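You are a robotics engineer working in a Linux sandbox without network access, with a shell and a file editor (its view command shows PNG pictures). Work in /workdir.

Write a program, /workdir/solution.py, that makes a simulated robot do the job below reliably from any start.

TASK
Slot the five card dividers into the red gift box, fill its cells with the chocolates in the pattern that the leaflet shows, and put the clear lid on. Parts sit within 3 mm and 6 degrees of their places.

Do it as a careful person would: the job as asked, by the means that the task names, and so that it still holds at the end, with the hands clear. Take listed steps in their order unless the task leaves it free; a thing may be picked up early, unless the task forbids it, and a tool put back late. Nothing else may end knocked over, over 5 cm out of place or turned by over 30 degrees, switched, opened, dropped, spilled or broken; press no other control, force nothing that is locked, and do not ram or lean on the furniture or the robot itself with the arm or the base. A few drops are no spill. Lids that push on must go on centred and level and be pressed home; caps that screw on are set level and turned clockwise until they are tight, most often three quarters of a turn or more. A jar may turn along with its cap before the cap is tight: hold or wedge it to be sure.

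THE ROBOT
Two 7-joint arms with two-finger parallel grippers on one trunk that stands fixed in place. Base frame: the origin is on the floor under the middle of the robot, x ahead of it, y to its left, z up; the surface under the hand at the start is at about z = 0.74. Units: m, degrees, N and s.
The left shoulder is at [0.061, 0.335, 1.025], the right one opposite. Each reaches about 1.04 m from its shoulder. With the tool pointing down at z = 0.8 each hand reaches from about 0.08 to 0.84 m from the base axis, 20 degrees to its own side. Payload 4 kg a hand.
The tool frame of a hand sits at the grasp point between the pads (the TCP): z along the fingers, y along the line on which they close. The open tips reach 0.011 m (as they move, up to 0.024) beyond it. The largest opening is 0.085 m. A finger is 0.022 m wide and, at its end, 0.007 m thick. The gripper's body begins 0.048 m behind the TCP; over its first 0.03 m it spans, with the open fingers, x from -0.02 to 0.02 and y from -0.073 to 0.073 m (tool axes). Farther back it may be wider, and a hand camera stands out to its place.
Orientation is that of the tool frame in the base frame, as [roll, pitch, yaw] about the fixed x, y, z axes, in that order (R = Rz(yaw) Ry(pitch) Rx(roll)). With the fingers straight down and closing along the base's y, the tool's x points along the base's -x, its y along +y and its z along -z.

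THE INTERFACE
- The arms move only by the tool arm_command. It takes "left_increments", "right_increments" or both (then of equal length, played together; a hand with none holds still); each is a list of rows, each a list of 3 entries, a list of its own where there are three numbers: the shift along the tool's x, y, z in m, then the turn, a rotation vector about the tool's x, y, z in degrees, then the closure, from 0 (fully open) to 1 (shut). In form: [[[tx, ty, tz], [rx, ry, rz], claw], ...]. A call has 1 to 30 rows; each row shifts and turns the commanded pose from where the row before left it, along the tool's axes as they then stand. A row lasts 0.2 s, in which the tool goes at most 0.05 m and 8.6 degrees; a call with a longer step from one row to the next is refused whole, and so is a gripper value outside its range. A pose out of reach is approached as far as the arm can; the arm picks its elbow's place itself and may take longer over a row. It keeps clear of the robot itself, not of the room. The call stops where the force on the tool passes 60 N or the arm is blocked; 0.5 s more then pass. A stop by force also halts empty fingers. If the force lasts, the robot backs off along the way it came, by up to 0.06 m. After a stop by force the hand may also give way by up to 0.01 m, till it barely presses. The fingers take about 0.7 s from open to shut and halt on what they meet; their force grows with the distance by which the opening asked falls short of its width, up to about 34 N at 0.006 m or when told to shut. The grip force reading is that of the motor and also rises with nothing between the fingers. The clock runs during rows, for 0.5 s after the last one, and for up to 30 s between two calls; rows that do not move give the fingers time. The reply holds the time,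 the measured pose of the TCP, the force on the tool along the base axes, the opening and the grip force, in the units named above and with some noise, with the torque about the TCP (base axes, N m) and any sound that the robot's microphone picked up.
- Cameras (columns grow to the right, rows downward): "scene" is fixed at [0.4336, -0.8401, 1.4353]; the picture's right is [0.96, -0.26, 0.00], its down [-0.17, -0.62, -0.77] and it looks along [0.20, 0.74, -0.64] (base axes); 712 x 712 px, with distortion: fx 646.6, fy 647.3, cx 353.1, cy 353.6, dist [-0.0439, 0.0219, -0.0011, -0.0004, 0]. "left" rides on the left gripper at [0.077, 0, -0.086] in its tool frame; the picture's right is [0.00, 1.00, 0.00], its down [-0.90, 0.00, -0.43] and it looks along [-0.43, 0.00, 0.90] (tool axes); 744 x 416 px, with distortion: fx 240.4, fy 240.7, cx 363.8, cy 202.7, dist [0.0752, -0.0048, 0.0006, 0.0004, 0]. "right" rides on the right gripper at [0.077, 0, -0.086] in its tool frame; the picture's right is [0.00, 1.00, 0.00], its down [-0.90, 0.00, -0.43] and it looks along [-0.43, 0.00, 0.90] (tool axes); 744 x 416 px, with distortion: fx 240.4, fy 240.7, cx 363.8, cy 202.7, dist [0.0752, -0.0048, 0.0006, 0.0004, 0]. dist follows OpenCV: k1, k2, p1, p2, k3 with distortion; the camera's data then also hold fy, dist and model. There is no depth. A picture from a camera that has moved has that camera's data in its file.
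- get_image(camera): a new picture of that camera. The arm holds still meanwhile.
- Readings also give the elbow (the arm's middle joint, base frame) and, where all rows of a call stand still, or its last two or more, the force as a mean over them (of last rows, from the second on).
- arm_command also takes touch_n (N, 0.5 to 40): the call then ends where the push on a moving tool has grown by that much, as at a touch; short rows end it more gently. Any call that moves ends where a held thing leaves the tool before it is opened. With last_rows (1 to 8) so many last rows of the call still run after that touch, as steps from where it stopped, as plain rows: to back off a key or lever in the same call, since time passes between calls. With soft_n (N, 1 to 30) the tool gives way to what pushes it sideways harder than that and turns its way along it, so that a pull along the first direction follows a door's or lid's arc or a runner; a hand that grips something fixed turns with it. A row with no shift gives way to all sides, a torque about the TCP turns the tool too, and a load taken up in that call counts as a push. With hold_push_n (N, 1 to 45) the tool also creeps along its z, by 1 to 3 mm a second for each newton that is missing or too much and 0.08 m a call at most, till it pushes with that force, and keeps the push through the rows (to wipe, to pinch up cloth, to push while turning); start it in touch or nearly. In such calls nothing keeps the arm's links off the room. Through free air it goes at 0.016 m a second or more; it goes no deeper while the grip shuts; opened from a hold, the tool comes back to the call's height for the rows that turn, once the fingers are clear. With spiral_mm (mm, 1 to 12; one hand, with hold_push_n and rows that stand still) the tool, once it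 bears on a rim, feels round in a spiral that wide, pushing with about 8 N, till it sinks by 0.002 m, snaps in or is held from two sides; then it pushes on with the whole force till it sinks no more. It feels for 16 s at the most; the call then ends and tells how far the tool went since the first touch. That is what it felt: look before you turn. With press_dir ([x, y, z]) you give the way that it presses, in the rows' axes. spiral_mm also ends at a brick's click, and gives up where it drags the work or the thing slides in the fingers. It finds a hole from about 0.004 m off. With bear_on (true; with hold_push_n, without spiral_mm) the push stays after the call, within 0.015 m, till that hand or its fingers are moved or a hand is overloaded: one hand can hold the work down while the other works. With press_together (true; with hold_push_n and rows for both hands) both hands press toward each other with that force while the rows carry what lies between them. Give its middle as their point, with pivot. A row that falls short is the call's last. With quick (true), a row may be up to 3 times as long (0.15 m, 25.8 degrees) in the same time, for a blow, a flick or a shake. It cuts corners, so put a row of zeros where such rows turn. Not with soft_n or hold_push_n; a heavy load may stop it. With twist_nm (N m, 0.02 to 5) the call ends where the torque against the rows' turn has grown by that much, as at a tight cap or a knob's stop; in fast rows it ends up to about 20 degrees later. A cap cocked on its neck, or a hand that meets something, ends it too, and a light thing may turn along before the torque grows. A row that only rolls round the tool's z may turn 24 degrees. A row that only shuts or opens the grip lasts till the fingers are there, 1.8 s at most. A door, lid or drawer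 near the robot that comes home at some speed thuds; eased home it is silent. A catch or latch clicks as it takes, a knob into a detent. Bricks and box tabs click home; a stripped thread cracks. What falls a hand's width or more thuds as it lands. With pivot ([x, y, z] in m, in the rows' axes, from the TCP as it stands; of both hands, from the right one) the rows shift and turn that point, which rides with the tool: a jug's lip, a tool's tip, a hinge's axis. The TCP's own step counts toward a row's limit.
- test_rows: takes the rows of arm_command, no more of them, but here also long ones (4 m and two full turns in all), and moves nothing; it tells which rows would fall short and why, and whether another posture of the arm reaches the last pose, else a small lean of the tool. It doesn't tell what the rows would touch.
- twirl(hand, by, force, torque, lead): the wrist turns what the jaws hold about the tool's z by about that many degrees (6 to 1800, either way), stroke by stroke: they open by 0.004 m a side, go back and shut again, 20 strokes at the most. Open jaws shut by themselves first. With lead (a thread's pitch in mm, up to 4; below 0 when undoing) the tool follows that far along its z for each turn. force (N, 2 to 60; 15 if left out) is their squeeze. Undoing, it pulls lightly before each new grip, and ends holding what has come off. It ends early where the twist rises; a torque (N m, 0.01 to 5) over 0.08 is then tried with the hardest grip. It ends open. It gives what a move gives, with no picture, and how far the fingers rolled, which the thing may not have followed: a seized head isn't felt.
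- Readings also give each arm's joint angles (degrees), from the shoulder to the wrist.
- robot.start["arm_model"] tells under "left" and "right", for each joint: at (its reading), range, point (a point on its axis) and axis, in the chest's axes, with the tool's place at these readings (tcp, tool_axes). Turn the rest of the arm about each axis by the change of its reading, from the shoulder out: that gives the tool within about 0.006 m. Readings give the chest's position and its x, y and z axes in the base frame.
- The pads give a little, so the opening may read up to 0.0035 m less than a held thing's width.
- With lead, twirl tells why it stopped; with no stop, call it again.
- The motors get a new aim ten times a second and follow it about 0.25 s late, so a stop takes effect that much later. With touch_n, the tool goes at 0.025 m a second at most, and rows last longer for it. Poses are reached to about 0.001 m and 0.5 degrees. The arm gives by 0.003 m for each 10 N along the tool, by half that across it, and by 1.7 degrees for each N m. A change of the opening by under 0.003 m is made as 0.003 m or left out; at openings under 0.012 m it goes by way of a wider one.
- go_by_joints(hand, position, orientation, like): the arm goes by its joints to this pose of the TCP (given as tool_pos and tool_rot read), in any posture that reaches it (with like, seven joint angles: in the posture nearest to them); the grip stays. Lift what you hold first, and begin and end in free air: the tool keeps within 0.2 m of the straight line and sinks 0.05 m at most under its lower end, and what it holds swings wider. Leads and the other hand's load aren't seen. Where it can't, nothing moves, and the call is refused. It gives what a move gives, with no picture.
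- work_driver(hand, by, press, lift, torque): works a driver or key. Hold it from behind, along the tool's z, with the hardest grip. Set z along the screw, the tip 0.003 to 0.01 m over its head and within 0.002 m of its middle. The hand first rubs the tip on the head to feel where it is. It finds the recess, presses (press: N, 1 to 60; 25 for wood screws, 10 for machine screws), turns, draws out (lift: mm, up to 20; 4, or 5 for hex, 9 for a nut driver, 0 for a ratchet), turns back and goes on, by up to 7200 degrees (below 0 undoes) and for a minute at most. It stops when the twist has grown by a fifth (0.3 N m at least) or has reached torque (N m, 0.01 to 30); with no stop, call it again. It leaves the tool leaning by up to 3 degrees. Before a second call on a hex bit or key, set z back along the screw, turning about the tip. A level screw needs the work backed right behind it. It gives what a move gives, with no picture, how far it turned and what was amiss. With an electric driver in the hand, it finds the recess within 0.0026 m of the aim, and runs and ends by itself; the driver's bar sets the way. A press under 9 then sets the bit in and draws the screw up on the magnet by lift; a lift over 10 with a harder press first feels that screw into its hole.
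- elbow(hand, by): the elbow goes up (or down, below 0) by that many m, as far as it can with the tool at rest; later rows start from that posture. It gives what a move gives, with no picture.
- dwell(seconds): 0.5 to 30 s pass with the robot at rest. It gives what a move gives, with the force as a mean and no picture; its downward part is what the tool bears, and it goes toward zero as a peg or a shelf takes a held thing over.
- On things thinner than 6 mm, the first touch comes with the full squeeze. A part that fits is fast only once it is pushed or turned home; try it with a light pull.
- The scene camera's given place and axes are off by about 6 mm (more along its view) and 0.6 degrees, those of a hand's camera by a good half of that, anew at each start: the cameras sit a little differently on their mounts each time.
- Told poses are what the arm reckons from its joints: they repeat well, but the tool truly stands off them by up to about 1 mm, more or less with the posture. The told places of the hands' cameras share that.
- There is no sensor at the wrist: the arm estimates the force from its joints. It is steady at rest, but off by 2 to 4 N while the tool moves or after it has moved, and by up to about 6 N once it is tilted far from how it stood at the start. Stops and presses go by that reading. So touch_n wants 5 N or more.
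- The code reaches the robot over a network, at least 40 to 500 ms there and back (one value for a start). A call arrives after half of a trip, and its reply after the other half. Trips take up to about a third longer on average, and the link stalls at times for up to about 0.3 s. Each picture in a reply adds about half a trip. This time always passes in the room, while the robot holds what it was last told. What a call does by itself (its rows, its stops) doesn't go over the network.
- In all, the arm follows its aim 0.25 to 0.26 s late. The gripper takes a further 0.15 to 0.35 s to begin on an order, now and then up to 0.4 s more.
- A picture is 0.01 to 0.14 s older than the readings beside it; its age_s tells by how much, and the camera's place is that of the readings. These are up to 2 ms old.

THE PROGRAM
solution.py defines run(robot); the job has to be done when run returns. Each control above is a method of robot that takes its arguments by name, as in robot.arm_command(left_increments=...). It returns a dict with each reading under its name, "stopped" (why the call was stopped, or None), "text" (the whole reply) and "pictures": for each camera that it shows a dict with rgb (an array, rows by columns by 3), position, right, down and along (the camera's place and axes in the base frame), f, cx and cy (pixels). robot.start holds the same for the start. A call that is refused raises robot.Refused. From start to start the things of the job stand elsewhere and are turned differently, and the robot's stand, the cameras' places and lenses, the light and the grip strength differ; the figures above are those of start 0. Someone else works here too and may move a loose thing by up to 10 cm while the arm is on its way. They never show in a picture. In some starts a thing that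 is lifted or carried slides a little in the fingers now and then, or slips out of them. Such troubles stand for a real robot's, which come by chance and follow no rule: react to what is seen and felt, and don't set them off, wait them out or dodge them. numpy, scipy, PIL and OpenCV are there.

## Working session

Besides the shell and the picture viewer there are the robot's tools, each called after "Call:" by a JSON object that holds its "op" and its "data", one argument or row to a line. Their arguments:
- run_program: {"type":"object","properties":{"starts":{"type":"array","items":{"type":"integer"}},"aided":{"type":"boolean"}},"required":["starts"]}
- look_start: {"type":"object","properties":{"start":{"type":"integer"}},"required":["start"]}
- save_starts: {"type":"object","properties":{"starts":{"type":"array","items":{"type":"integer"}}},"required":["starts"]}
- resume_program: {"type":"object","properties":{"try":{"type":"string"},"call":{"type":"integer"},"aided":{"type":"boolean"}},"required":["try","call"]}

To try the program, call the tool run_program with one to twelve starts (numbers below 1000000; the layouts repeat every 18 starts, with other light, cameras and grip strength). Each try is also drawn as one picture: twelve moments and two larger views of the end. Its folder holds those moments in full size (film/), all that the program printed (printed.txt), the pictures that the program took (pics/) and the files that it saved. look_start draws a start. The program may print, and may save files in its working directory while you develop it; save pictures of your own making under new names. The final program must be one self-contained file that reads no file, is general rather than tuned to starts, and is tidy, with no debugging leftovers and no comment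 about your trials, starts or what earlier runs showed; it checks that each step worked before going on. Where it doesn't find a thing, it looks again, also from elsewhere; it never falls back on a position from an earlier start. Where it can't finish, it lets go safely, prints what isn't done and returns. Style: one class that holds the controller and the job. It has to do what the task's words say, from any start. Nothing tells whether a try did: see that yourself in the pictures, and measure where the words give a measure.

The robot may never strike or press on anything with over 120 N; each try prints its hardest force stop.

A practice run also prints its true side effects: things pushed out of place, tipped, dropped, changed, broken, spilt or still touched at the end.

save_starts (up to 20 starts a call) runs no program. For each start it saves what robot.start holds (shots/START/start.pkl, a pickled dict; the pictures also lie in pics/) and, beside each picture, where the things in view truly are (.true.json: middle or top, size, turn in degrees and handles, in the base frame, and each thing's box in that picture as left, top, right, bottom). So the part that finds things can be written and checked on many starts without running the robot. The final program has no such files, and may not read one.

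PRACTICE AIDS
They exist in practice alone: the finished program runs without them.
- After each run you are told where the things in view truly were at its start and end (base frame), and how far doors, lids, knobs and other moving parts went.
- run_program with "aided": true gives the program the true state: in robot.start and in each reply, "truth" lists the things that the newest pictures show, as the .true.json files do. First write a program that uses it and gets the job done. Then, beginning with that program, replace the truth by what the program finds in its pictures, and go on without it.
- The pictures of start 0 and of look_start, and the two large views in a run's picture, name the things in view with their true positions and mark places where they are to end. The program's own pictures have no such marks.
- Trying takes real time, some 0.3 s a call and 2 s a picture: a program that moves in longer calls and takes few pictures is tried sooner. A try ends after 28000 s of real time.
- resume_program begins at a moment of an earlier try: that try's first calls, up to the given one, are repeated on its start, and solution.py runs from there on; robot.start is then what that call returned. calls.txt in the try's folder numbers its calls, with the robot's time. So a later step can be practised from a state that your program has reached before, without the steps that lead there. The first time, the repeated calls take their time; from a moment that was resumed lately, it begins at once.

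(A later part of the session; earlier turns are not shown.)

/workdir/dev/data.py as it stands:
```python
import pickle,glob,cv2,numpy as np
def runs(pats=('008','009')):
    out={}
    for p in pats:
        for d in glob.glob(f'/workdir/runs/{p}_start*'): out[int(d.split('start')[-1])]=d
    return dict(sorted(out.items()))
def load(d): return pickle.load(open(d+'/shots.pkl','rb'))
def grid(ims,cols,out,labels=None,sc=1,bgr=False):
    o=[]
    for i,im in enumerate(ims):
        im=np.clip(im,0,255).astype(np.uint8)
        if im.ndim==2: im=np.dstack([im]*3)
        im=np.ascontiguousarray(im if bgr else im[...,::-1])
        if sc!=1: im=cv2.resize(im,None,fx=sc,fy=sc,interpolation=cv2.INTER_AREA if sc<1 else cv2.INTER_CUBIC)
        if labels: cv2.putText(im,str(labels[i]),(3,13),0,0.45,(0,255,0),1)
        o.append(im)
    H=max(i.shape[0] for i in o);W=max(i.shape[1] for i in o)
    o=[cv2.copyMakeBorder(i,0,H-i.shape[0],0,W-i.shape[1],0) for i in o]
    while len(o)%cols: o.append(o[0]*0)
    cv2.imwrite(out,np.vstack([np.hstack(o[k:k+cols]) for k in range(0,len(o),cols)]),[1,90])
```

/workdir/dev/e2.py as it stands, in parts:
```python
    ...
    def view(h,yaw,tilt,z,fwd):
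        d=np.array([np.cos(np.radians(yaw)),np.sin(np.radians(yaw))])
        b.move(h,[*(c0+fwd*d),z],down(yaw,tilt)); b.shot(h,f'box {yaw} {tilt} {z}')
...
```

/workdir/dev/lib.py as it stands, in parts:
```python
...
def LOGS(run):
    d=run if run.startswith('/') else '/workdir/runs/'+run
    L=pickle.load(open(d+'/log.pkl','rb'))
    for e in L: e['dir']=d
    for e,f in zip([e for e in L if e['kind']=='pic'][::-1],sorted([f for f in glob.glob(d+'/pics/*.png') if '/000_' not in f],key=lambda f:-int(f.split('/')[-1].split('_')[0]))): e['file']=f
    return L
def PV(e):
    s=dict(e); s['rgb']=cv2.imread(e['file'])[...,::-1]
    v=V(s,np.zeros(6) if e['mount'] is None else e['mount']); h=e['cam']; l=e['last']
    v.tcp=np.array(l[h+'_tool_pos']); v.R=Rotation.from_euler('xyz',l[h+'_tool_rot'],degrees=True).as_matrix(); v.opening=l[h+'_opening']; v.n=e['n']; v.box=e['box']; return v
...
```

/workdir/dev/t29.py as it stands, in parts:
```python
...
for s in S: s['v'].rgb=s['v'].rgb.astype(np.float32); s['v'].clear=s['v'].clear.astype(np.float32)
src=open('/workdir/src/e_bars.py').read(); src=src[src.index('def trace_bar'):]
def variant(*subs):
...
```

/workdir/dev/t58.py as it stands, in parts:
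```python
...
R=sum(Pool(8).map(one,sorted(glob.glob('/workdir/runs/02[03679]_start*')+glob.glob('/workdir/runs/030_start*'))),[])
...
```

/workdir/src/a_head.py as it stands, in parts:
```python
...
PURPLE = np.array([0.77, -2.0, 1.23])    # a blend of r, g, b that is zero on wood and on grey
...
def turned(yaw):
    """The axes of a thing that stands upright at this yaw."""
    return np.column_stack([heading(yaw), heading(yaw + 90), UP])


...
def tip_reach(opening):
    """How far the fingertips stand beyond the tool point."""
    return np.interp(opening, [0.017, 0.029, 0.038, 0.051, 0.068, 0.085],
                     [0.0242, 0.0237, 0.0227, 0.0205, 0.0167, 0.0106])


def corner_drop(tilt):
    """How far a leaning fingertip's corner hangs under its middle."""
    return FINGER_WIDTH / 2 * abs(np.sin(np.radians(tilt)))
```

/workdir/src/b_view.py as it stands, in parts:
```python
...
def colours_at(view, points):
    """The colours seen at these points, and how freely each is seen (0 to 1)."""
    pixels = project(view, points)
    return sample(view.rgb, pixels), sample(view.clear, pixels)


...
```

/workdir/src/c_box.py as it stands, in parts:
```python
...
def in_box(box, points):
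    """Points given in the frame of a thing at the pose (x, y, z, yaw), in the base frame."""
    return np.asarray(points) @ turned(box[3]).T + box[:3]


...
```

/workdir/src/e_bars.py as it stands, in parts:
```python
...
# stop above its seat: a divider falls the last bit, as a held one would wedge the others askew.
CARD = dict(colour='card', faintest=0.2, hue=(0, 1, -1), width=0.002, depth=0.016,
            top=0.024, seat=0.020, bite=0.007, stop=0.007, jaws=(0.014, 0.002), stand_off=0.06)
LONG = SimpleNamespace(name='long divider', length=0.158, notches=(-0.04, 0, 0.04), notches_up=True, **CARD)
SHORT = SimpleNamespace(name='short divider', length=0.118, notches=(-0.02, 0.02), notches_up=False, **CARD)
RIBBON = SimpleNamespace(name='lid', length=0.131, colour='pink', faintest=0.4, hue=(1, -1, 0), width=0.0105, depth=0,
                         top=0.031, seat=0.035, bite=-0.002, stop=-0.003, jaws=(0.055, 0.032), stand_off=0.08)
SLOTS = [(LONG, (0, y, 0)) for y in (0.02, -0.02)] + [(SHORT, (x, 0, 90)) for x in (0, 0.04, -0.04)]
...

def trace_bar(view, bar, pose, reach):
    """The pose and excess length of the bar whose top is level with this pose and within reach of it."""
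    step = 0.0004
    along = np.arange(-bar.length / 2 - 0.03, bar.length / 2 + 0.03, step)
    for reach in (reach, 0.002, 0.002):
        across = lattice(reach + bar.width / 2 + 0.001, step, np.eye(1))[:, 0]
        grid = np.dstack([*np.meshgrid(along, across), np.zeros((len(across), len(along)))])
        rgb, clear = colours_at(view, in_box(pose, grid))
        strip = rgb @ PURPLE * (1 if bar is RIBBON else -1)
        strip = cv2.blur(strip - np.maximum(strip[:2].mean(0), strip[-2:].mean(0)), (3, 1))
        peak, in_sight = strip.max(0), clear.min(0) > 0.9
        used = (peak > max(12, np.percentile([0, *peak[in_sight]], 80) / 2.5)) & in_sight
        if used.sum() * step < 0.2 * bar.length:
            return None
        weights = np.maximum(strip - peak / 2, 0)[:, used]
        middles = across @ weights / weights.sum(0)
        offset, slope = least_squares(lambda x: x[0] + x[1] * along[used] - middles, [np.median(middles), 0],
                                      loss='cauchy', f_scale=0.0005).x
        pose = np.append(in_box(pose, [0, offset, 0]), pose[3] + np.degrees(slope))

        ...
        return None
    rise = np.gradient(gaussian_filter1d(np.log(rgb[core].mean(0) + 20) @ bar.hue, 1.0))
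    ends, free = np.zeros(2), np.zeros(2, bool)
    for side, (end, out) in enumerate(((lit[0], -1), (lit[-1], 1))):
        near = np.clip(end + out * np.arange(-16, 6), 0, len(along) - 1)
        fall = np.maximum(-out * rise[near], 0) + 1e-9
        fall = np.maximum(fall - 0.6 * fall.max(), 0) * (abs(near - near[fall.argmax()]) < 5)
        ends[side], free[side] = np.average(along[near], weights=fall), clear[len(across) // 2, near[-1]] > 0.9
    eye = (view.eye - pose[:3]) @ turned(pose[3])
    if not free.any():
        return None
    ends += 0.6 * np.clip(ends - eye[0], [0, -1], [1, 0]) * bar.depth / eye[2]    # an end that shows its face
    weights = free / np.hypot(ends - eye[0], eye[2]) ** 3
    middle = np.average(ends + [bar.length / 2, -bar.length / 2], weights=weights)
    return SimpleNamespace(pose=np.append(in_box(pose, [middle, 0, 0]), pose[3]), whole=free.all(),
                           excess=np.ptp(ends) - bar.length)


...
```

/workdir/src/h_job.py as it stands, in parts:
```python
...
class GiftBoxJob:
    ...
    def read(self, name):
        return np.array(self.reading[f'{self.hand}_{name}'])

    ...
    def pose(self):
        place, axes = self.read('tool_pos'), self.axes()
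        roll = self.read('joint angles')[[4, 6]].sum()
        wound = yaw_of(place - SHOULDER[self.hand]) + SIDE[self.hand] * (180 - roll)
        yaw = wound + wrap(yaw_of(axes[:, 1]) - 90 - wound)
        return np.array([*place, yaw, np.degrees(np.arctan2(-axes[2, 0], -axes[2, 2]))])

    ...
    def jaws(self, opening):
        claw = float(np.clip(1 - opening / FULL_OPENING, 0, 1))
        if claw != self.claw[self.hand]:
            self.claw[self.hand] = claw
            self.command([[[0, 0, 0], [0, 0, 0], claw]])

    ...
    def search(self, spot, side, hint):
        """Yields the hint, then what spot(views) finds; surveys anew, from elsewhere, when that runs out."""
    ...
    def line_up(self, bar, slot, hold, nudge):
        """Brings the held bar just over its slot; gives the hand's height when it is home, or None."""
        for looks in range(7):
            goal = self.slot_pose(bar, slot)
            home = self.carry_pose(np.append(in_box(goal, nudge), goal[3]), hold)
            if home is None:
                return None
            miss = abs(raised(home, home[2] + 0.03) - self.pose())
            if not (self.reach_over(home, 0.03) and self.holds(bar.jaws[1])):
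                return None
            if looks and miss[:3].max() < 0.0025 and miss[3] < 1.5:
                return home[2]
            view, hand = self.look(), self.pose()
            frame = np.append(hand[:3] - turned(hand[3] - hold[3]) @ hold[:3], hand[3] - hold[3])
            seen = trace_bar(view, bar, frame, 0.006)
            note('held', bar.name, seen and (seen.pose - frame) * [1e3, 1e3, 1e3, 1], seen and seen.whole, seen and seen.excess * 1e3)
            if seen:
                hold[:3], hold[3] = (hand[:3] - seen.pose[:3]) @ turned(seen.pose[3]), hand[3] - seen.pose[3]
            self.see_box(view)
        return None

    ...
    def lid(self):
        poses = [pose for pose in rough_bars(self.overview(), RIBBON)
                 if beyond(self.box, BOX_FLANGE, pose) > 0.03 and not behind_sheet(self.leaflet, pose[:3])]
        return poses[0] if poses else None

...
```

View /workdir/v/a.jpg

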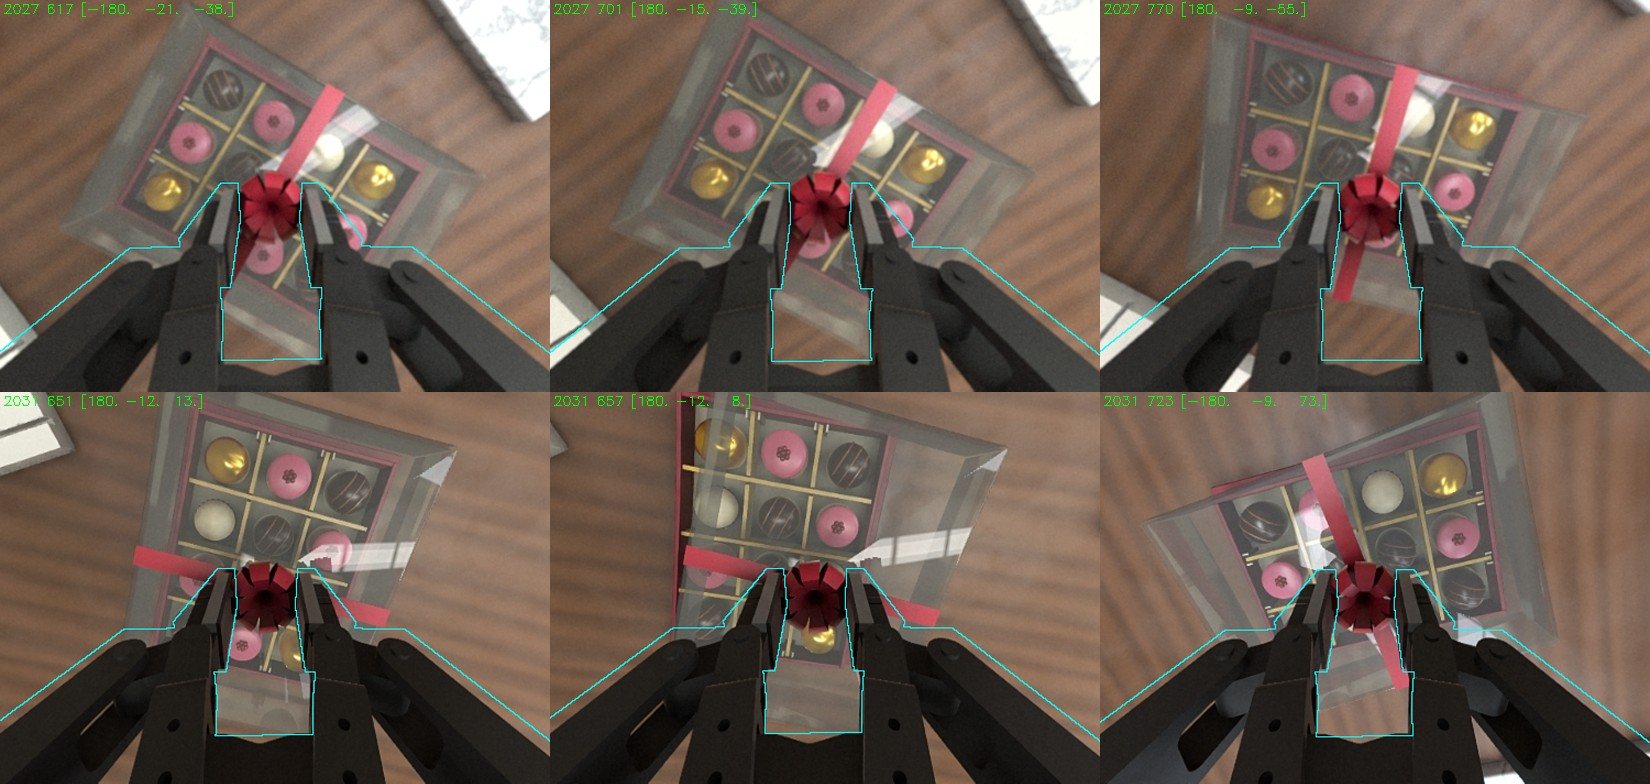

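```bash
cd /workdir/dev && cat > t_lid2.py <<'E'
from lib import *
# every held-lid picture: rectified about the bow, along the traced line
import glob
def items(run):
    L=LOGS(run); out=[]; last=None
    for e in L:
        if e['kind']=='pic': last=e
        if e['kind']=='note' and e['args'][:2]==('held','lid'): out.append((last,e['args']))
    return out
ims=[];lab=[]
for r,ns in (('046_start2031',(651,657,660,675,691,723)),('046_start2027',(617,701,770))):
    for P,a in items(r):
        v=PV(P)
        if not any(abs(v.n-n)<=1 for n in ns): continue
        k=np.arange(-250,250)*0.0004
        z=v.tcp[2]-0.0 
        tips=v.tcp+tip_reach(v.opening)*v.R[:,2]
        c=np.array([*tips[:2],tips[2]-0.002-corner_drop(np.degrees(np.arctan2(-v.R[2,0],-v.R[2,2]))),v.box[3]])
        g=np.dstack([*np.meshgrid(k,-k),np.zeros((500,500))])
        im=np.ascontiguousarray(colours_at(v,in_box(c,g))[0])
        cv2.line(im,(250,0),(250,500),(0,255,0),1); cv2.line(im,(0,250),(500,250),(0,255,0),1)
        ims.append(im); lab.append('%s %d %s'%(r[9:],v.n,np.round(a[2],1)))
grid(ims,3,'/workdir/v/a.jpg',lab,0.9)
E
python t_lid2.py
```

```text
(no output)
```

View /workdir/v/a.jpg

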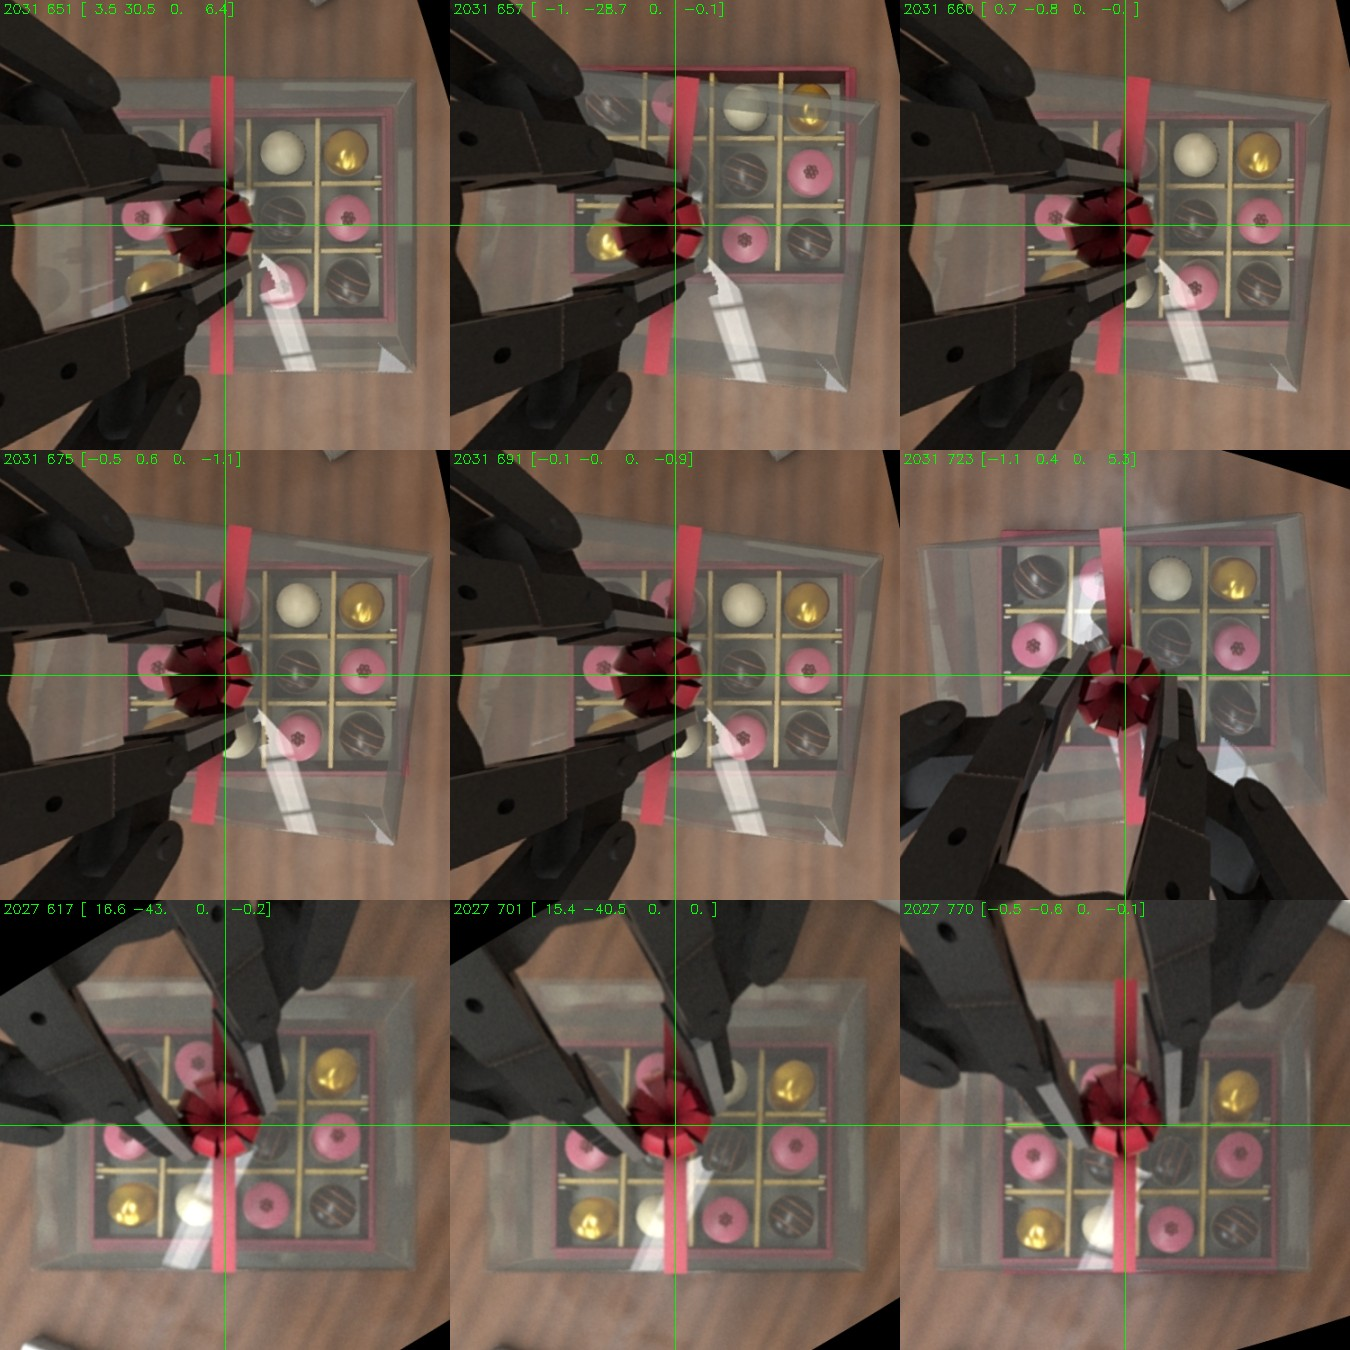

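```bash
cd /workdir/dev && grep -n "PURPLE" ../src/*.py && cat > ev_lid.py <<'E'
from lib import *
import glob, pickle, os
from multiprocessing import Pool
def collect(run):
    try: L=LOGS(run)
    except Exception as ex: return []
    out=[]; last=None; prev=None
    for e in L:
        if e['kind']=='pic': last=e
        if e['kind']=='note' and len(e['args'])>2 and e['args'][0] in('held','lying','after') and isinstance(e['args'][1],str) and e['args'][1]=='lid' and last is not None and 'file' in last:
            out.append((run,e['args'],last))
    return out
if __name__=='__main__':
    runs=[os.path.basename(d) for d in sorted(glob.glob('/workdir/runs/0[2-9]*')) if os.path.exists(d+'/log.pkl')]
    with Pool(8) as p: R=sum(p.map(collect,runs),[])
    print(len(runs),len(R),{k:sum(r[1][0]==k for r in R) for k in('held','lying','after')})
    pickle.dump(R,open('/tmp/lid.pkl','wb'))
E
nproc; python ev_lid.py
```

```text
../src/a_head.py:24:PURPLE = np.array([0.77, -2.0, 1.23])    # a blend of r, g, b that is zero on wood and on grey
../src/c_box.py:53:    purple = rgb @ PURPLE
../src/d_choc.py:152:    return np.median(rgb @ PURPLE / (rgb[:, 1] + 1)) < -0.035
../src/e_bars.py:43:        strip = rgb @ PURPLE * (1 if bar is RIBBON else -1)
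../src/e_bars.py:123:    dips = [np.median([np.ptp(colours_at(view, stretches + 0.005 * side)[0] @ PURPLE, axis=1) for view in views])
2
150 463 {'held': 235, 'lying': 163, 'after': 65}
```

```bash
cd /workdir/dev && cat > ev_lid2.py <<'E'
from lib import *
import lib, pickle, sys, inspect
R=pickle.load(open('/tmp/lid.pkl','rb'))
src=open('/workdir/src/e_bars.py').read()
def variant(expr):
    s=src.replace("strip = rgb @ PURPLE * (1 if bar is RIBBON else -1)","strip = "+expr)
    g=dict(vars(lib)); exec(s,g); return lambda v,p,r: g['trace_bar'](v,g['RIBBON'],p,r)
VAR={'purple':variant('rgb @ PURPLE'),'r-g':variant('rgb @ [1,-1,0]'),'mix':variant('rgb @ [1.2,-1.4,0.2]'),
     'min':variant('np.minimum(rgb @ PURPLE, rgb @ [1,-0.6,-0.8])'),'mix2':variant('rgb @ [1.3,-1,-0.3]')}
out={k:[] for k in VAR}; ids=[]
for run,a,P in R:
    v=PV(P)
    if a[0]=='held':
        tips=v.tcp+tip_reach(v.opening)*v.R[:,2]
        c=np.array([*tips[:2],tips[2]-0.002-corner_drop(np.degrees(np.arctan2(-v.R[2,0],-v.R[2,2]))),v.box[3]+90]); reach=0.006
    elif a[0]=='after':
        c=np.append(in_box(v.box,[0,0,RIBBON.seat]),v.box[3]+90); reach=0.008
    else:
        if a[2] is None or abs(a[4])>7: continue
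        c=np.array(a[2])/[1e3,1e3,1e3,1]; c=np.append(in_box(c,[0.003,0.003,0]),c[3]+2); reach=0.012
    ids.append((run,v.n,a[0]))
    for k,f in VAR.items():
        s=f(v,c,reach)
        if a[0]=='lying': c0=np.array(a[2])/[1e3,1e3,1e3,1]
        else: c0=c
        out[k].append([np.nan]*5 if s is None else [*((s.pose-c0)[:3]@turned(c0[3]))[:2]*1e3,s.pose[3]-c0[3],s.whole,s.excess*1e3])
pickle.dump((ids,out),open('/tmp/lid2.pkl','wb'))
kinds=np.array([i[2] for i in ids])
for kind in('held','lying','after'):
    for k in VAR:
        o=np.array(out[k],float)[kinds==kind]
        print(kind,k,len(o),'none',np.isnan(o[:,0]).sum(),'med',np.round(np.nanmedian(abs(o[:,:3]),0),2),'along>5',(abs(o[:,0])>5).sum(),'side>3',(abs(o[:,1])>3).sum(),'yaw>2',(abs(o[:,2])>2).sum(),'short',((o[:,3]==1)&(o[:,4]<-8)).sum(), 'excess',np.round(np.nanmedian(o[:,4]),1))
E
time python ev_lid2.py
```

```text
held purple 235 none 0 med [0.43 0.4  0.17] along>5 17 side>3 7 yaw>2 5 short 17 excess 2.0
held r-g 235 none 0 med [0.44 0.39 0.18] along>5 17 side>3 7 yaw>2 5 short 17 excess 2.0
held mix 235 none 0 med [0.44 0.39 0.18] along>5 17 side>3 7 yaw>2 5 short 17 excess 2.0
held min 235 none 0 med [0.44 0.38 0.18] along>5 14 side>3 6 yaw>2 4 short 14 excess 2.0
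held mix2 235 none 0 med [0.44 0.39 0.17] along>5 17 side>3 7 yaw>2 5 short 17 excess 2.0
lying purple 148 none 0 med [0.01 0.   0.  ] along>5 0 side>3 0 yaw>2 0 short 0 excess 1.4
lying r-g 148 none 0 med [0.01 0.01 0.01] along>5 0 side>3 0 yaw>2 0 short 0 excess 1.4
lying mix 148 none 0 med [0.01 0.01 0.01] along>5 0 side>3 0 yaw>2 0 short 0 excess 1.4
lying min 148 none 0 med [0.01 0.03 0.02] along>5 0 side>3 0 yaw>2 0 short 0 excess 1.4
lying mix2 148 none 0 med [0.01 0.01 0.01] along>5 0 side>3 0 yaw>2 0 short 0 excess 1.4
after purple 65 none 1 med [0.5  0.55 0.17] along>5 0 side>3 0 yaw>2 1 short 0 excess 1.6
after r-g 65 none 1 med [0.5  0.56 0.17] along>5 0 side>3 0 yaw>2 1 short 0 excess 1.6
after mix 65 none 1 med [0.5  0.56 0.17] along>5 0 side>3 0 yaw>2 1 short 0 excess 1.6
after min 65 none 1 med [0.48 0.53 0.15] along>5 0 side>3 0 yaw>2 1 short 0 excess 1.6
after mix2 65 none 1 med [0.5  0.57 0.17] along>5 0 side>3 0 yaw>2 1 short 0 excess 1.6
real	0m54.128s
user	0m40.932s
sys	0m0.549s
```

```bash
cd /workdir/dev && python - <<'E'
import pickle,numpy as np
np.set_printoptions(suppress=True,linewidth=200,precision=1)
ids,out=pickle.load(open('/tmp/lid2.pkl','rb'))
for i,d in enumerate(ids):
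    o=np.array(out['purple'][i],float); m=np.array(out['min'][i],float)
    if not(abs(o[0])<3 and abs(o[1])<2.5 and abs(o[2])<1.5) or not(abs(m[0])<3 and abs(m[1])<2.5 and abs(m[2])<1.5): print(d,o,np.array(out['r-g'][i],float),m)
E
```

```text
('023_start40', 622, 'held') [-0.4 -3.5  0.8  1.   2.9] [-0.4 -3.5  0.8  1.   2.9] [-0.4 -3.5  0.8  1.   2.9]
('023_start47', 549, 'held') [ 1.7  0.2 -3.4  1.   1.8] [ 1.7  0.2 -3.4  1.   1.8] [ 1.7  0.  -3.4  1.   1.8]
('026_start69', 523, 'held') [ 15.6   1.    0.3   1.  -38.3] [  0.4   0.9   0.3   0.  -38.3] [ 38.    1.    0.4   1.  -78.3]
('026_start70', 566, 'held') [ 0.1 -4.3 -0.2  1.   2.4] [ 0.1 -4.3 -0.1  1.   2.4] [ 0.1 -4.3 -0.2  1.   2.4]
('033_start122', 578, 'held') [-0.7  2.6 -0.6  1.   2.1] [-0.7  2.7 -0.6  1.   2.1] [-0.7  2.6 -0.7  1.   2.1]
('033_start123', 632, 'held') [ -0.1   0.3   0.4   0.  -22.7] [ 36.6   0.5   0.6   1.  -78.5] [ 36.6   0.4   0.8   1.  -78.4]
('033_start123', 634, 'held') [ -0.2   0.5   0.1   0.  -23.1] [ -0.2   0.4   0.2   0.  -26.6] [ 36.5   0.4   0.5   1.  -78.5]
('033_start123', 636, 'held') [ -0.3   0.6   0.2   0.  -23.1] [ 36.5   0.7   0.3   1.  -78.3] [ 36.6   0.6   0.5   1.  -78.3]
('033_start123', 638, 'held') [  1.5   0.6  -0.1   0.  -21.7] [  1.5   0.5   0.    0.  -24.3] [ 37.1   0.4   0.2   1.  -77.7]
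('033_start123', 641, 'held') [  1.2   0.6  -0.    0.  -20.4] [  1.2   0.5   0.1   0.  -24.5] [ 37.1   0.5   0.3   1.  -77.2]
('033_start126', 621, 'held') [0.7 0.4 1.7 1.  4.1] [0.7 0.4 1.8 1.  4.1] [0.7 0.3 1.7 1.  4.1]
('033_start129', 639, 'after') [ 0.5 -0.8  3.3  1.   1.2] [ 0.5 -0.8  3.2  1.   1.2] [ 0.5 -0.8  3.2  1.   1.2]
('038_start141', 956, 'held') [ 38.6   0.    0.5   1.  -78.6] [  1.1  -0.3   0.5   0.  -38.1] [ 38.7  -0.1   0.7   1.  -78.6]
('038_start141', 959, 'held') [  0.9  -0.1  -0.1   0.  -30.3] [  0.9  -0.1  -0.1   0.  -30.3] [ 38.2  -0.3   0.1   1.  -78.3]
('038_start141', 963, 'held') [  0.4   0.1  -0.3   0.  -23.1] [ 37.5  -0.1  -0.4   1.  -78.3] [ 37.5  -0.2  -0.1   1.  -78.3]
('045_start2010', 746, 'held') [ 0.3 -0.6  3.6  1.   3.8] [ 0.3 -0.6  3.6  1.   3.8] [ 0.3 -0.6  3.6  1.   3.8]
('045_start2013', 611, 'held') [  0.8  -0.4   0.3   0.  -38.3] [  0.8  -0.5   0.4   0.  -38.3] [ 41.8  -0.3   0.5   1.  -84.4]
('045_start2016', 642, 'held') [-1.9  0.5  2.   1.   3.7] [-1.9  0.5  2.1  1.   3.7] [-1.9  0.4  2.   1.   3.7]
('045_start2021', 592, 'after') [nan nan nan nan nan] [nan nan nan nan nan] [nan nan nan nan nan]
('046_start2027', 617, 'held') [-43.7   0.6  -0.3   1.  -82.9] [-43.7   0.6  -0.2   1.  -82.9] [-43.6   0.4  -0.2   1.  -82.8]
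('046_start2027', 620, 'held') [-43.6   0.5   0.3   1.  -82.9] [-43.6   0.4   0.2   1.  -82.8] [ -0.    0.4   0.2   0.  -27.1]
('046_start2027', 636, 'held') [-44.4   0.4   1.1   1.  -80.8] [-46.8   0.3   1.1   1.  -85.1] [-14.9   0.9   1.3   1.  -28.5]
('046_start2027', 652, 'held') [-45.9  -0.2   1.    1.  -81.6] [-45.9  -0.2   1.1   1.  -81.6] [ -2.8   0.6   1.3   0.  -29.3]
('046_start2027', 701, 'held') [-43.5  -0.1   0.1   1.  -84.5] [-43.4  -0.1   0.2   1.  -84.4] [-43.4  -0.2   0.4   1.  -84.4]
('046_start2027', 704, 'held') [-48.2   0.6  -0.1   1.  -92.8] [-42.9   0.5  -0.2   1.  -83.5] [ -0.6   0.5   0.2   0.  -25. ]
('046_start2027', 709, 'held') [-48.5   0.5  -0.3   1.  -93.1] [-43.2   0.4  -0.1   1.  -83.8] [ -0.6   0.3   0.2   0.  -24.6]
('046_start2027', 726, 'held') [-42.1  -0.8   1.1   1.  -77.3] [-42.1  -0.9   1.1   1.  -77.3] [ -3.   -0.2   1.2   0.  -23. ]
('046_start2027', 731, 'held') [-46.9  -0.2   0.6   1.  -86.2] [-41.9  -0.2   0.6   1.  -77.6] [ -2.6   0.2   0.7   0.  -28.6]
('046_start2027', 733, 'held') [-42.2   0.1  -0.3   1.  -77.4] [-42.2   0.1  -0.4   1.  -77.4] [ -3.   -0.2  -0.4   0.  -23.2]
('046_start2027', 736, 'held') [-46.3   0.3  -0.2   1.  -85.4] [-41.9   0.2  -0.3   1.  -77.7] [ -2.5   0.1  -0.2   0.  -23.4]
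('046_start2027', 738, 'held') [-42.    0.2   0.1   1.  -77.5] [-42.    0.1   0.1   1.  -77.6] [ -2.7   0.3   0.3   0.  -24. ]
('046_start2027', 741, 'held') [-44.8   0.2  -0.1   1.  -82.6] [-44.8   0.2  -0.3   1.  -82.6] [ -2.6   0.1  -0.2   0.  -23.5]
('046_start2027', 743, 'held') [-44.8  -0.   -0.2   1.  -82.3] [-44.4  -0.   -0.2   1.  -81.5] [ -2.8  -0.2  -0.1   0.  -24.6]
('046_start2031', 651, 'held') [  1.3  -4.5   6.5   0.  -51.6] [  1.3  -4.6   6.7   0.  -51.6] [ 0.3  1.5 -0.2  1.   1.7]
('046_start2031', 657, 'held') [ 30.   -4.1   0.2   1.  -50.7] [  1.3  -4.4   0.4   0.  -50.7] [ 30.1  -4.2   0.7   1.  -50.7]
('046_start2031', 660, 'held') [  0.4  -4.8   0.2   0.  -50.8] [  0.4  -4.9   0.5   0.  -50.6] [  0.4  -5.1   0.6   0.  -50.7]
('046_start2031', 675, 'held') [  1.   -4.3  -0.9   0.  -49.6] [  1.   -4.4  -0.7   0.  -49.5] [  1.   -4.6  -0.4   0.  -49.7]
('046_start2031', 691, 'held') [  1.   -4.2  -0.8   0.  -49.2] [  1.   -4.3  -0.6   0.  -49.1] [  1.   -4.6  -0.3   0.  -49.3]
('046_start2031', 723, 'held') [0.1 0.7 5.3 1.  1.5] [0.1 0.7 5.4 1.  1.5] [0.1 0.5 5.6 1.  1.5]
('046_start2033', 537, 'held') [-0.6  2.7  0.3  1.   2.4] [-0.6  2.7  0.3  1.   2.4] [-0.6  2.7  0.3  1.   2.4]
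('046_start2033', 540, 'held') [-0.7  2.8 -0.5  1.   2.6] [-0.7  2.8 -0.5  1.   2.6] [-0.7  2.8 -0.5  1.   2.6]
```

```bash
cd /workdir && cp -r src src_bak8 && python - <<'E'
import re
p='src/e_bars.py'; s=open(p).read()
s=s.replace("""def trace_bar(view, bar, pose, reach):
    \"\"\"The pose and excess length of the bar whose top is level with this pose and within reach of it.\"\"\"
""","""def trace_bar(view, bar, pose, reach, slide=0.03):
    \"\"\"The pose and excess length of the bar whose top is level with this pose and within reach of it.

    What looks like an end, but is farther than slide from where one should be, is taken to be hidden.
    \"\"\"
""")
s=s.replace("""        peak, in_sight = strip.max(0), clear.min(0) > 0.9
""","""        peak, in_sight = strip.max(0), (clear.min(0) > 0.9) & (abs(along) >= bar.bow)
""")
s=s.replace("""    eye = (view.eye - pose[:3]) @ turned(pose[3])
    if not free.any():
        return None
""","""    free &= abs(ends - [-bar.length / 2, bar.length / 2]) < slide
    if not free.any():
        return None
    eye = (view.eye - pose[:3]) @ turned(pose[3])
""")
s=s.replace("slide=0.03)","slide=np.inf)")
s=s.replace("width=0.002, depth=0.016,\n","width=0.002, depth=0.016, bow=0,\n")
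s=s.replace("""width=0.0105, depth=0,
                         top=0.031,""","""width=0.0105, depth=0,
                         bow=0.022, top=0.031,""")
open(p,'w').write(s)
E
cd dev && python - <<'E'
s=open('ev_lid2.py').read()
s=s.replace("g['trace_bar'](v,g['RIBBON'],p,r)","g['trace_bar'](v,g['RIBBON'],p,r,0.012 if r==0.006 else np.inf)")
s=s.replace(""",'mix':variant('rgb @ [1.2,-1.4,0.2]'),""",",").replace(",'mix2':variant('rgb @ [1.3,-1,-0.3]')","")
s+='''
np.set_printoptions(suppress=True,linewidth=200,precision=1)
for i,d in enumerate(ids):
    o=np.array(out['purple'][i],float)
    if not(abs(o[0])<3 and abs(o[1])<2.5 and abs(o[2])<1.5): print(d,o,np.array(out['r-g'][i],float),np.array(out['min'][i],float))
'''
open('ev_lid2.py','w').write(s)
E
python ev_lid2.py
```

```text
held purple 235 none 1 med [0.4  0.39 0.16] along>5 0 side>3 2 yaw>2 8 short 0 excess 2.0
held r-g 235 none 0 med [0.4  0.39 0.17] along>5 0 side>3 2 yaw>2 8 short 0 excess 2.0
held min 235 none 0 med [0.4  0.4  0.19] along>5 0 side>3 2 yaw>2 7 short 0 excess 2.0
lying purple 148 none 0 med [0.01 0.01 0.  ] along>5 0 side>3 0 yaw>2 0 short 0 excess 1.4
lying r-g 148 none 0 med [0.01 0.01 0.01] along>5 0 side>3 0 yaw>2 0 short 0 excess 1.4
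lying min 148 none 0 med [0.01 0.04 0.02] along>5 0 side>3 0 yaw>2 0 short 0 excess 1.4
after purple 65 none 1 med [0.5  0.56 0.17] along>5 0 side>3 0 yaw>2 1 short 0 excess 1.6
after r-g 65 none 1 med [0.5  0.57 0.17] along>5 0 side>3 0 yaw>2 1 short 0 excess 1.6
after min 65 none 1 med [0.48 0.53 0.15] along>5 0 side>3 0 yaw>2 1 short 0 excess 1.6
('023_start40', 622, 'held') [-0.4 -3.5  0.8  1.   2.9] [-0.4 -3.5  0.8  1.   2.9] [-0.4 -3.5  0.8  1.   2.9]
('023_start47', 549, 'held') [ 1.7  0.2 -3.4  1.   1.8] [ 1.7  0.2 -3.4  1.   1.8] [ 1.7  0.  -3.4  1.   1.8]
('026_start70', 566, 'held') [ 0.1 -4.3 -0.2  1.   2.4] [ 0.1 -4.3 -0.1  1.   2.4] [ 0.1 -4.4 -0.2  1.   2.4]
('033_start122', 578, 'held') [-0.7  2.6 -0.6  1.   2.1] [-0.7  2.7 -0.6  1.   2.1] [-0.7  2.6 -0.6  1.   2.1]
('033_start126', 621, 'held') [0.7 0.4 1.7 1.  4.1] [0.7 0.4 1.8 1.  4.1] [0.7 0.3 1.7 1.  4.1]
('033_start129', 639, 'after') [ 0.5 -0.8  3.3  1.   1.2] [ 0.5 -0.8  3.2  1.   1.2] [ 0.5 -0.8  3.2  1.   1.2]
('045_start2010', 746, 'held') [ 0.3 -0.6  3.6  1.   3.8] [ 0.3 -0.6  3.6  1.   3.8] [ 0.3 -0.6  3.6  1.   3.8]
('045_start2016', 642, 'held') [-1.9  0.5  2.   1.   3.7] [-1.9  0.5  2.   1.   3.7] [-1.9  0.4  2.   1.   3.7]
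('045_start2021', 592, 'after') [nan nan nan nan nan] [nan nan nan nan nan] [nan nan nan nan nan]
('046_start2027', 726, 'held') [ -3.    0.1   1.4   0.  -77.3] [ -3.    0.1   1.4   0.  -77.3] [ -3.    0.1   1.5   0.  -23.1]
('046_start2027', 733, 'held') [ -3.    0.1  -0.    0.  -77.4] [ -3.    0.1  -0.    0.  -77.4] [ -3.    0.   -0.1   0.  -25. ]
('046_start2031', 651, 'held') [nan nan nan nan nan] [ 0.3  1.4 -0.1  1.   1.7] [ 0.2  1.5 -0.2  1.   1.7]
('046_start2031', 657, 'held') [ 0.4  1.6 -6.4  1.   2.7] [ 0.4  1.6 -6.4  1.   2.7] [ 0.4  1.7 -6.3  1.   2.7]
('046_start2031', 660, 'held') [ 0.   1.2 -6.3  1.   1.7] [ 0.   1.2 -6.3  1.   1.7] [ 0.   1.2 -6.3  1.   1.7]
('046_start2031', 675, 'held') [ 0.3  1.2 -6.8  1.   2.4] [ 0.2  1.  -6.5  1.   2.4] [ 0.3  1.6 -7.1  1.   2.4]
('046_start2031', 691, 'held') [ 0.3  1.4 -7.1  1.   2.7] [ 0.2  1.2 -6.8  1.   2.7] [ 0.3  2.1 -7.6  1.   2.7]
('046_start2031', 723, 'held') [0.1 0.9 5.1 1.  1.5] [0.1 0.8 5.2 1.  1.5] [0.1 0.6 5.5 1.  1.5]
('046_start2033', 537, 'held') [-0.6  2.7  0.3  1.   2.4] [-0.6  2.7  0.3  1.   2.4] [-0.6  2.7  0.3  1.   2.4]
('046_start2033', 540, 'held') [-0.7  2.8 -0.5  1.   2.6] [-0.7  2.8 -0.5  1.   2.6] [-0.7  2.8 -0.5  1.   2.6]
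```

```bash
cd /workdir && cat runs/0[2-4]*/notes.txt | grep -E "held (long|short)" | python -c "
import sys,re,numpy as np
R=[]
for l in sys.stdin:
    m=re.search(r'\[(.*)\] (True|False) (\S+)',l)
    if m:
        a=[float(x) for x in m.group(1).split(',')]; R.append((np.hypot(a[0],a[1]),a[3],m.group(2)=='True',float(m.group(3))))
R=np.array(R); print(len(R)); np.set_printoptions(suppress=True,precision=1); print(R[(R[:,0]>7)|((R[:,2]==1)&(abs(R[:,3])>9))])
"
```

```text
714
[[  1.4   0.1   1.    9.7]
 [  0.6  -0.    1.    9.7]
 [  0.4   0.    1.   12.6]
 [  1.   -0.    1.   17.7]
 [  1.4   0.    1.   -9.5]
 [  2.   -0.9   1.   30. ]
 [  3.3   0.2   1.    9.3]
 [  0.4  -0.1   1.    9.6]
 [ 15.   -2.1   0.  -60.5]
 [ 11.5  -0.8   0.  -48.4]
 [ 26.6  -0.5   1.  -38. ]
 [  0.6   0.4   1.    9.4]
 [ 97.6   1.5   0.  -75.5]
 [  9.8  -0.2   0.  -65.8]
 [  1.9   0.2   1.   10.4]
 [ 29.5  -1.7   0.   31. ]
 [ 55.5  -2.9   0.  -34.9]
 [ 86.5   3.8   0.  -70.2]
 [ 51.2  -1.5   1.  -53. ]
 [ 51.3   1.5   0.  -21.7]
 [ 52.2  -2.4   1.  -55.1]
 [ 51.4   2.5   0.  -25.6]
 [ 29.6  -1.7   0.  -49.3]
 [  1.1  -0.5   1.   13.1]
 [  1.4  -0.6   1.   15.6]]
```

```bash
cd /workdir && grep -E "held (long|short)" runs/0[2-4]*/notes.txt | python -c "
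import sys,re,numpy as np
for l in sys.stdin:
    m=re.search(r'\[(.*)\] (True|False) (\S+)',l)
    if m:
        a=[float(x) for x in m.group(1).split(',')]
        if np.hypot(a[0],a[1])>5: print(l.strip())
"
```

```text
runs/027_start72/notes.txt:326 held short divider [0.5, -5.1, 0.0, -0.4] True -2.9
runs/029_start77/notes.txt:465 held short divider [9.2, 11.8, 0.0, -2.1] False -60.5
runs/029_start77/notes.txt:469 held short divider [7.6, 8.6, 0.0, -0.8] False -48.4
runs/029_start77/notes.txt:476 held short divider [19.2, 18.4, 0.0, -0.5] True -38.0
runs/031_start103/notes.txt:120 held long divider [31.8, 92.3, 0.0, 1.5] False -75.5
runs/031_start103/notes.txt:127 held long divider [-3.3, -9.2, 0.0, -0.2] False -65.8
runs/032_start77/notes.txt:510 held short divider [20.0, 21.7, 0.0, -1.7] False 31.0
runs/032_start77/notes.txt:542 held short divider [40.7, 37.7, 0.0, -2.9] False -34.9
runs/032_start77/notes.txt:546 held short divider [-59.1, -63.1, 0.0, 3.8] False -70.2
runs/032_start77/notes.txt:552 held short divider [36.5, 35.9, 0.0, -1.5] True -53.0
runs/032_start77/notes.txt:556 held short divider [-35.6, -36.9, 0.0, 1.5] False -21.7
runs/032_start77/notes.txt:560 held short divider [37.0, 36.8, 0.0, -2.4] True -55.1
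runs/032_start77/notes.txt:566 held short divider [-34.8, -37.8, 0.0, 2.5] False -25.6
runs/032_start77/notes.txt:570 held short divider [20.9, 21.0, 0.0, -1.7] False -49.3
```

```bash
cd /workdir && sed -i 's/seen = trace_bar(view, bar, frame, 0.006)/seen = trace_bar(view, bar, frame, 0.006, slide=0.02)/' src/h_job.py && cat dev/ev_leaf.py && sed -n 1,12p src/e_bars.py && awk 'length>120 && !/note\(/' src/*.py
```

```text
from lib import *
import os,collections
C=collections.Counter(); bad=[]
for run in sorted(glob.glob('/workdir/runs/0*')):
    if not os.path.exists(run+'/log.pkl'): continue
    try: P=[e for e in PICS(run) if e['cam']=='right' and e['tag'] in('read_pattern',) and 'file' in e]
    except Exception: continue
    for e in P:
        try: v=PV(e)
        except Exception: continue
        per={}
        for t in range(110,230,25):
            R=[drawn_pattern(v,c) for c in framed_drawings(v,t)]
            R=[(''.join(k[0] for k in r[0]),r[1]) for r in R if r[1]>0.07 and all(0<r[0].count(k)<=6 for k in PRINT_TINTS)]
            per[t]=max(R,key=lambda r:r[1]) if R else None
            C[t,None if not R else per[t][0]=='dpwgpddpgwpd']+=1
            for r in R:
                if r[0]!='dpwgpddpgwpd': bad.append((run[14:],e['n'],t,r[0],round(float(r[1]),2)))
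        ok=[r for r in per.values() if r]; b=max(ok,key=lambda r:r[1]) if ok else None
        C['all',None if not b else b[0]=='dpwgpddpgwpd']+=1
        if not b or b[0]!='dpwgpddpgwpd' or b[1]<0.15: print(run[14:],e['n'],b)
print(sorted(C.items(),key=str)); print(len(bad),bad[:20])
# ---------------------------------------------------------------- dividers and the lid's ribbon

# A bar's top and seat are the heights of its top where it lies ready and where it belongs. The
# fingertips go to bite below its top, opened to the first of its jaws. The hand takes it down to
# stop above its seat: a divider falls the last bit, as a held one would wedge the others askew.
CARD = dict(colour='card', faintest=0.2, hue=(0, 1, -1), width=0.002, depth=0.016, bow=0,
            top=0.024, seat=0.020, bite=0.007, stop=0.007, jaws=(0.014, 0.002), stand_off=0.06)
LONG = SimpleNamespace(name='long divider', length=0.158, notches=(-0.04, 0, 0.04), notches_up=True, **CARD)
SHORT = SimpleNamespace(name='short divider', length=0.118, notches=(-0.02, 0.02), notches_up=False, **CARD)
RIBBON = SimpleNamespace(name='lid', length=0.131, colour='pink', faintest=0.4, hue=(1, -1, 0), width=0.0105, depth=0,
                         bow=0.022, top=0.031, seat=0.035, bite=-0.002, stop=-0.003, jaws=(0.055, 0.032), stand_off=0.08)
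SLOTS = [(LONG, (0, y, 0)) for y in (0.02, -0.02)] + [(SHORT, (x, 0, 90)) for x in (0, 0.04, -0.04)]
                         bow=0.022, top=0.031, seat=0.035, bite=-0.002, stop=-0.003, jaws=(0.055, 0.032), stand_off=0.08)
```

```bash
cd /workdir && python - <<'E'
p='src/e_bars.py'; s=open(p).read()
old=s[s.index("# A bar's top and seat"):s.index("SLOTS = ")]
new='''# A bar's top and seat are the heights of its top where it lies ready and where it belongs. The
# fingertips go to bite below its top, opened to the first of its jaws. The hand takes it down to
# stop above its seat: a divider falls the last bit, as a held one would wedge the others askew.
# A bow stands higher than its ribbon, and so is no guide to the ribbon's line.
CARD = dict(colour='card', faintest=0.2, hue=(0, 1, -1), width=0.002, depth=0.016, bow=0,
            top=0.024, seat=0.020, bite=0.007, stop=0.007, jaws=(0.014, 0.002), stand_off=0.06)
SATIN = dict(colour='pink', faintest=0.4, hue=(1, -1, 0), width=0.0105, depth=0, bow=0.022,
             top=0.031, seat=0.035, bite=-0.002, stop=-0.003, jaws=(0.055, 0.032), stand_off=0.08)
LONG = SimpleNamespace(name='long divider', length=0.158, notches=(-0.04, 0, 0.04), notches_up=True, **CARD)
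SHORT = SimpleNamespace(name='short divider', length=0.118, notches=(-0.02, 0.02), notches_up=False, **CARD)
RIBBON = SimpleNamespace(name='lid', length=0.131, **SATIN)
'''
s=s.replace(old,new); open(p,'w').write(s)
E
cd dev && time python ev_leaf.py
```

```text
[(('all', True), 115), ((110, None), 20), ((110, True), 95), ((135, None), 8), ((135, True), 107), ((160, None), 2), ((160, True), 113), ((185, None), 3), ((185, True), 112), ((210, None), 14), ((210, True), 101)]
31 [('023_start44', 134, 135, 'dpwwpddgwwpd', 0.13), ('023_start50', 135, 135, 'dpwwpddgwwpd', 0.12), ('026_start60', 151, 185, 'dpwgpddpwwpd', 0.09), ('026_start61', 151, 135, 'dpwwpddgwwpd', 0.11), ('026_start69', 126, 160, 'dpwwpddgwwpd', 0.11), ('033_start123', 266, 160, 'dpwwpddgwwpd', 0.09), ('033_start131', 153, 160, 'dpwwpddgwwpd', 0.08), ('034_start135', 154, 160, 'dpwwpddgwwpd', 0.1), ('034_start139', 153, 185, 'dpwgpddpwwpd', 0.09), ('036_start133', 144, 160, 'dpwwpddgwwpd', 0.09), ('036_start134', 160, 160, 'dpwwpddgwwpd', 0.08), ('037_start138', 155, 110, 'dpwgpddpdwpd', 0.07), ('037_start138', 155, 210, 'dpwgpddpdwpd', 0.08), ('037_start140', 185, 135, 'dpwwpddgwwpd', 0.11), ('037_start141', 145, 160, 'dpwwpddgwwpd', 0.11), ('038_start142', 213, 160, 'dpwgpddpdwpd', 0.07), ('038_start142', 213, 185, 'dpwgpddpdwpd', 0.07), ('040_start144', 149, 135, 'dpwwpddgwwpd', 0.13), ('042_start144', 152, 135, 'dpwwpddgwwpd', 0.12), ('045_start2011', 152, 210, 'dpwgpddpwwpd', 0.08)]
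real	0m16.944s
user	0m15.562s
sys	0m0.565s
```

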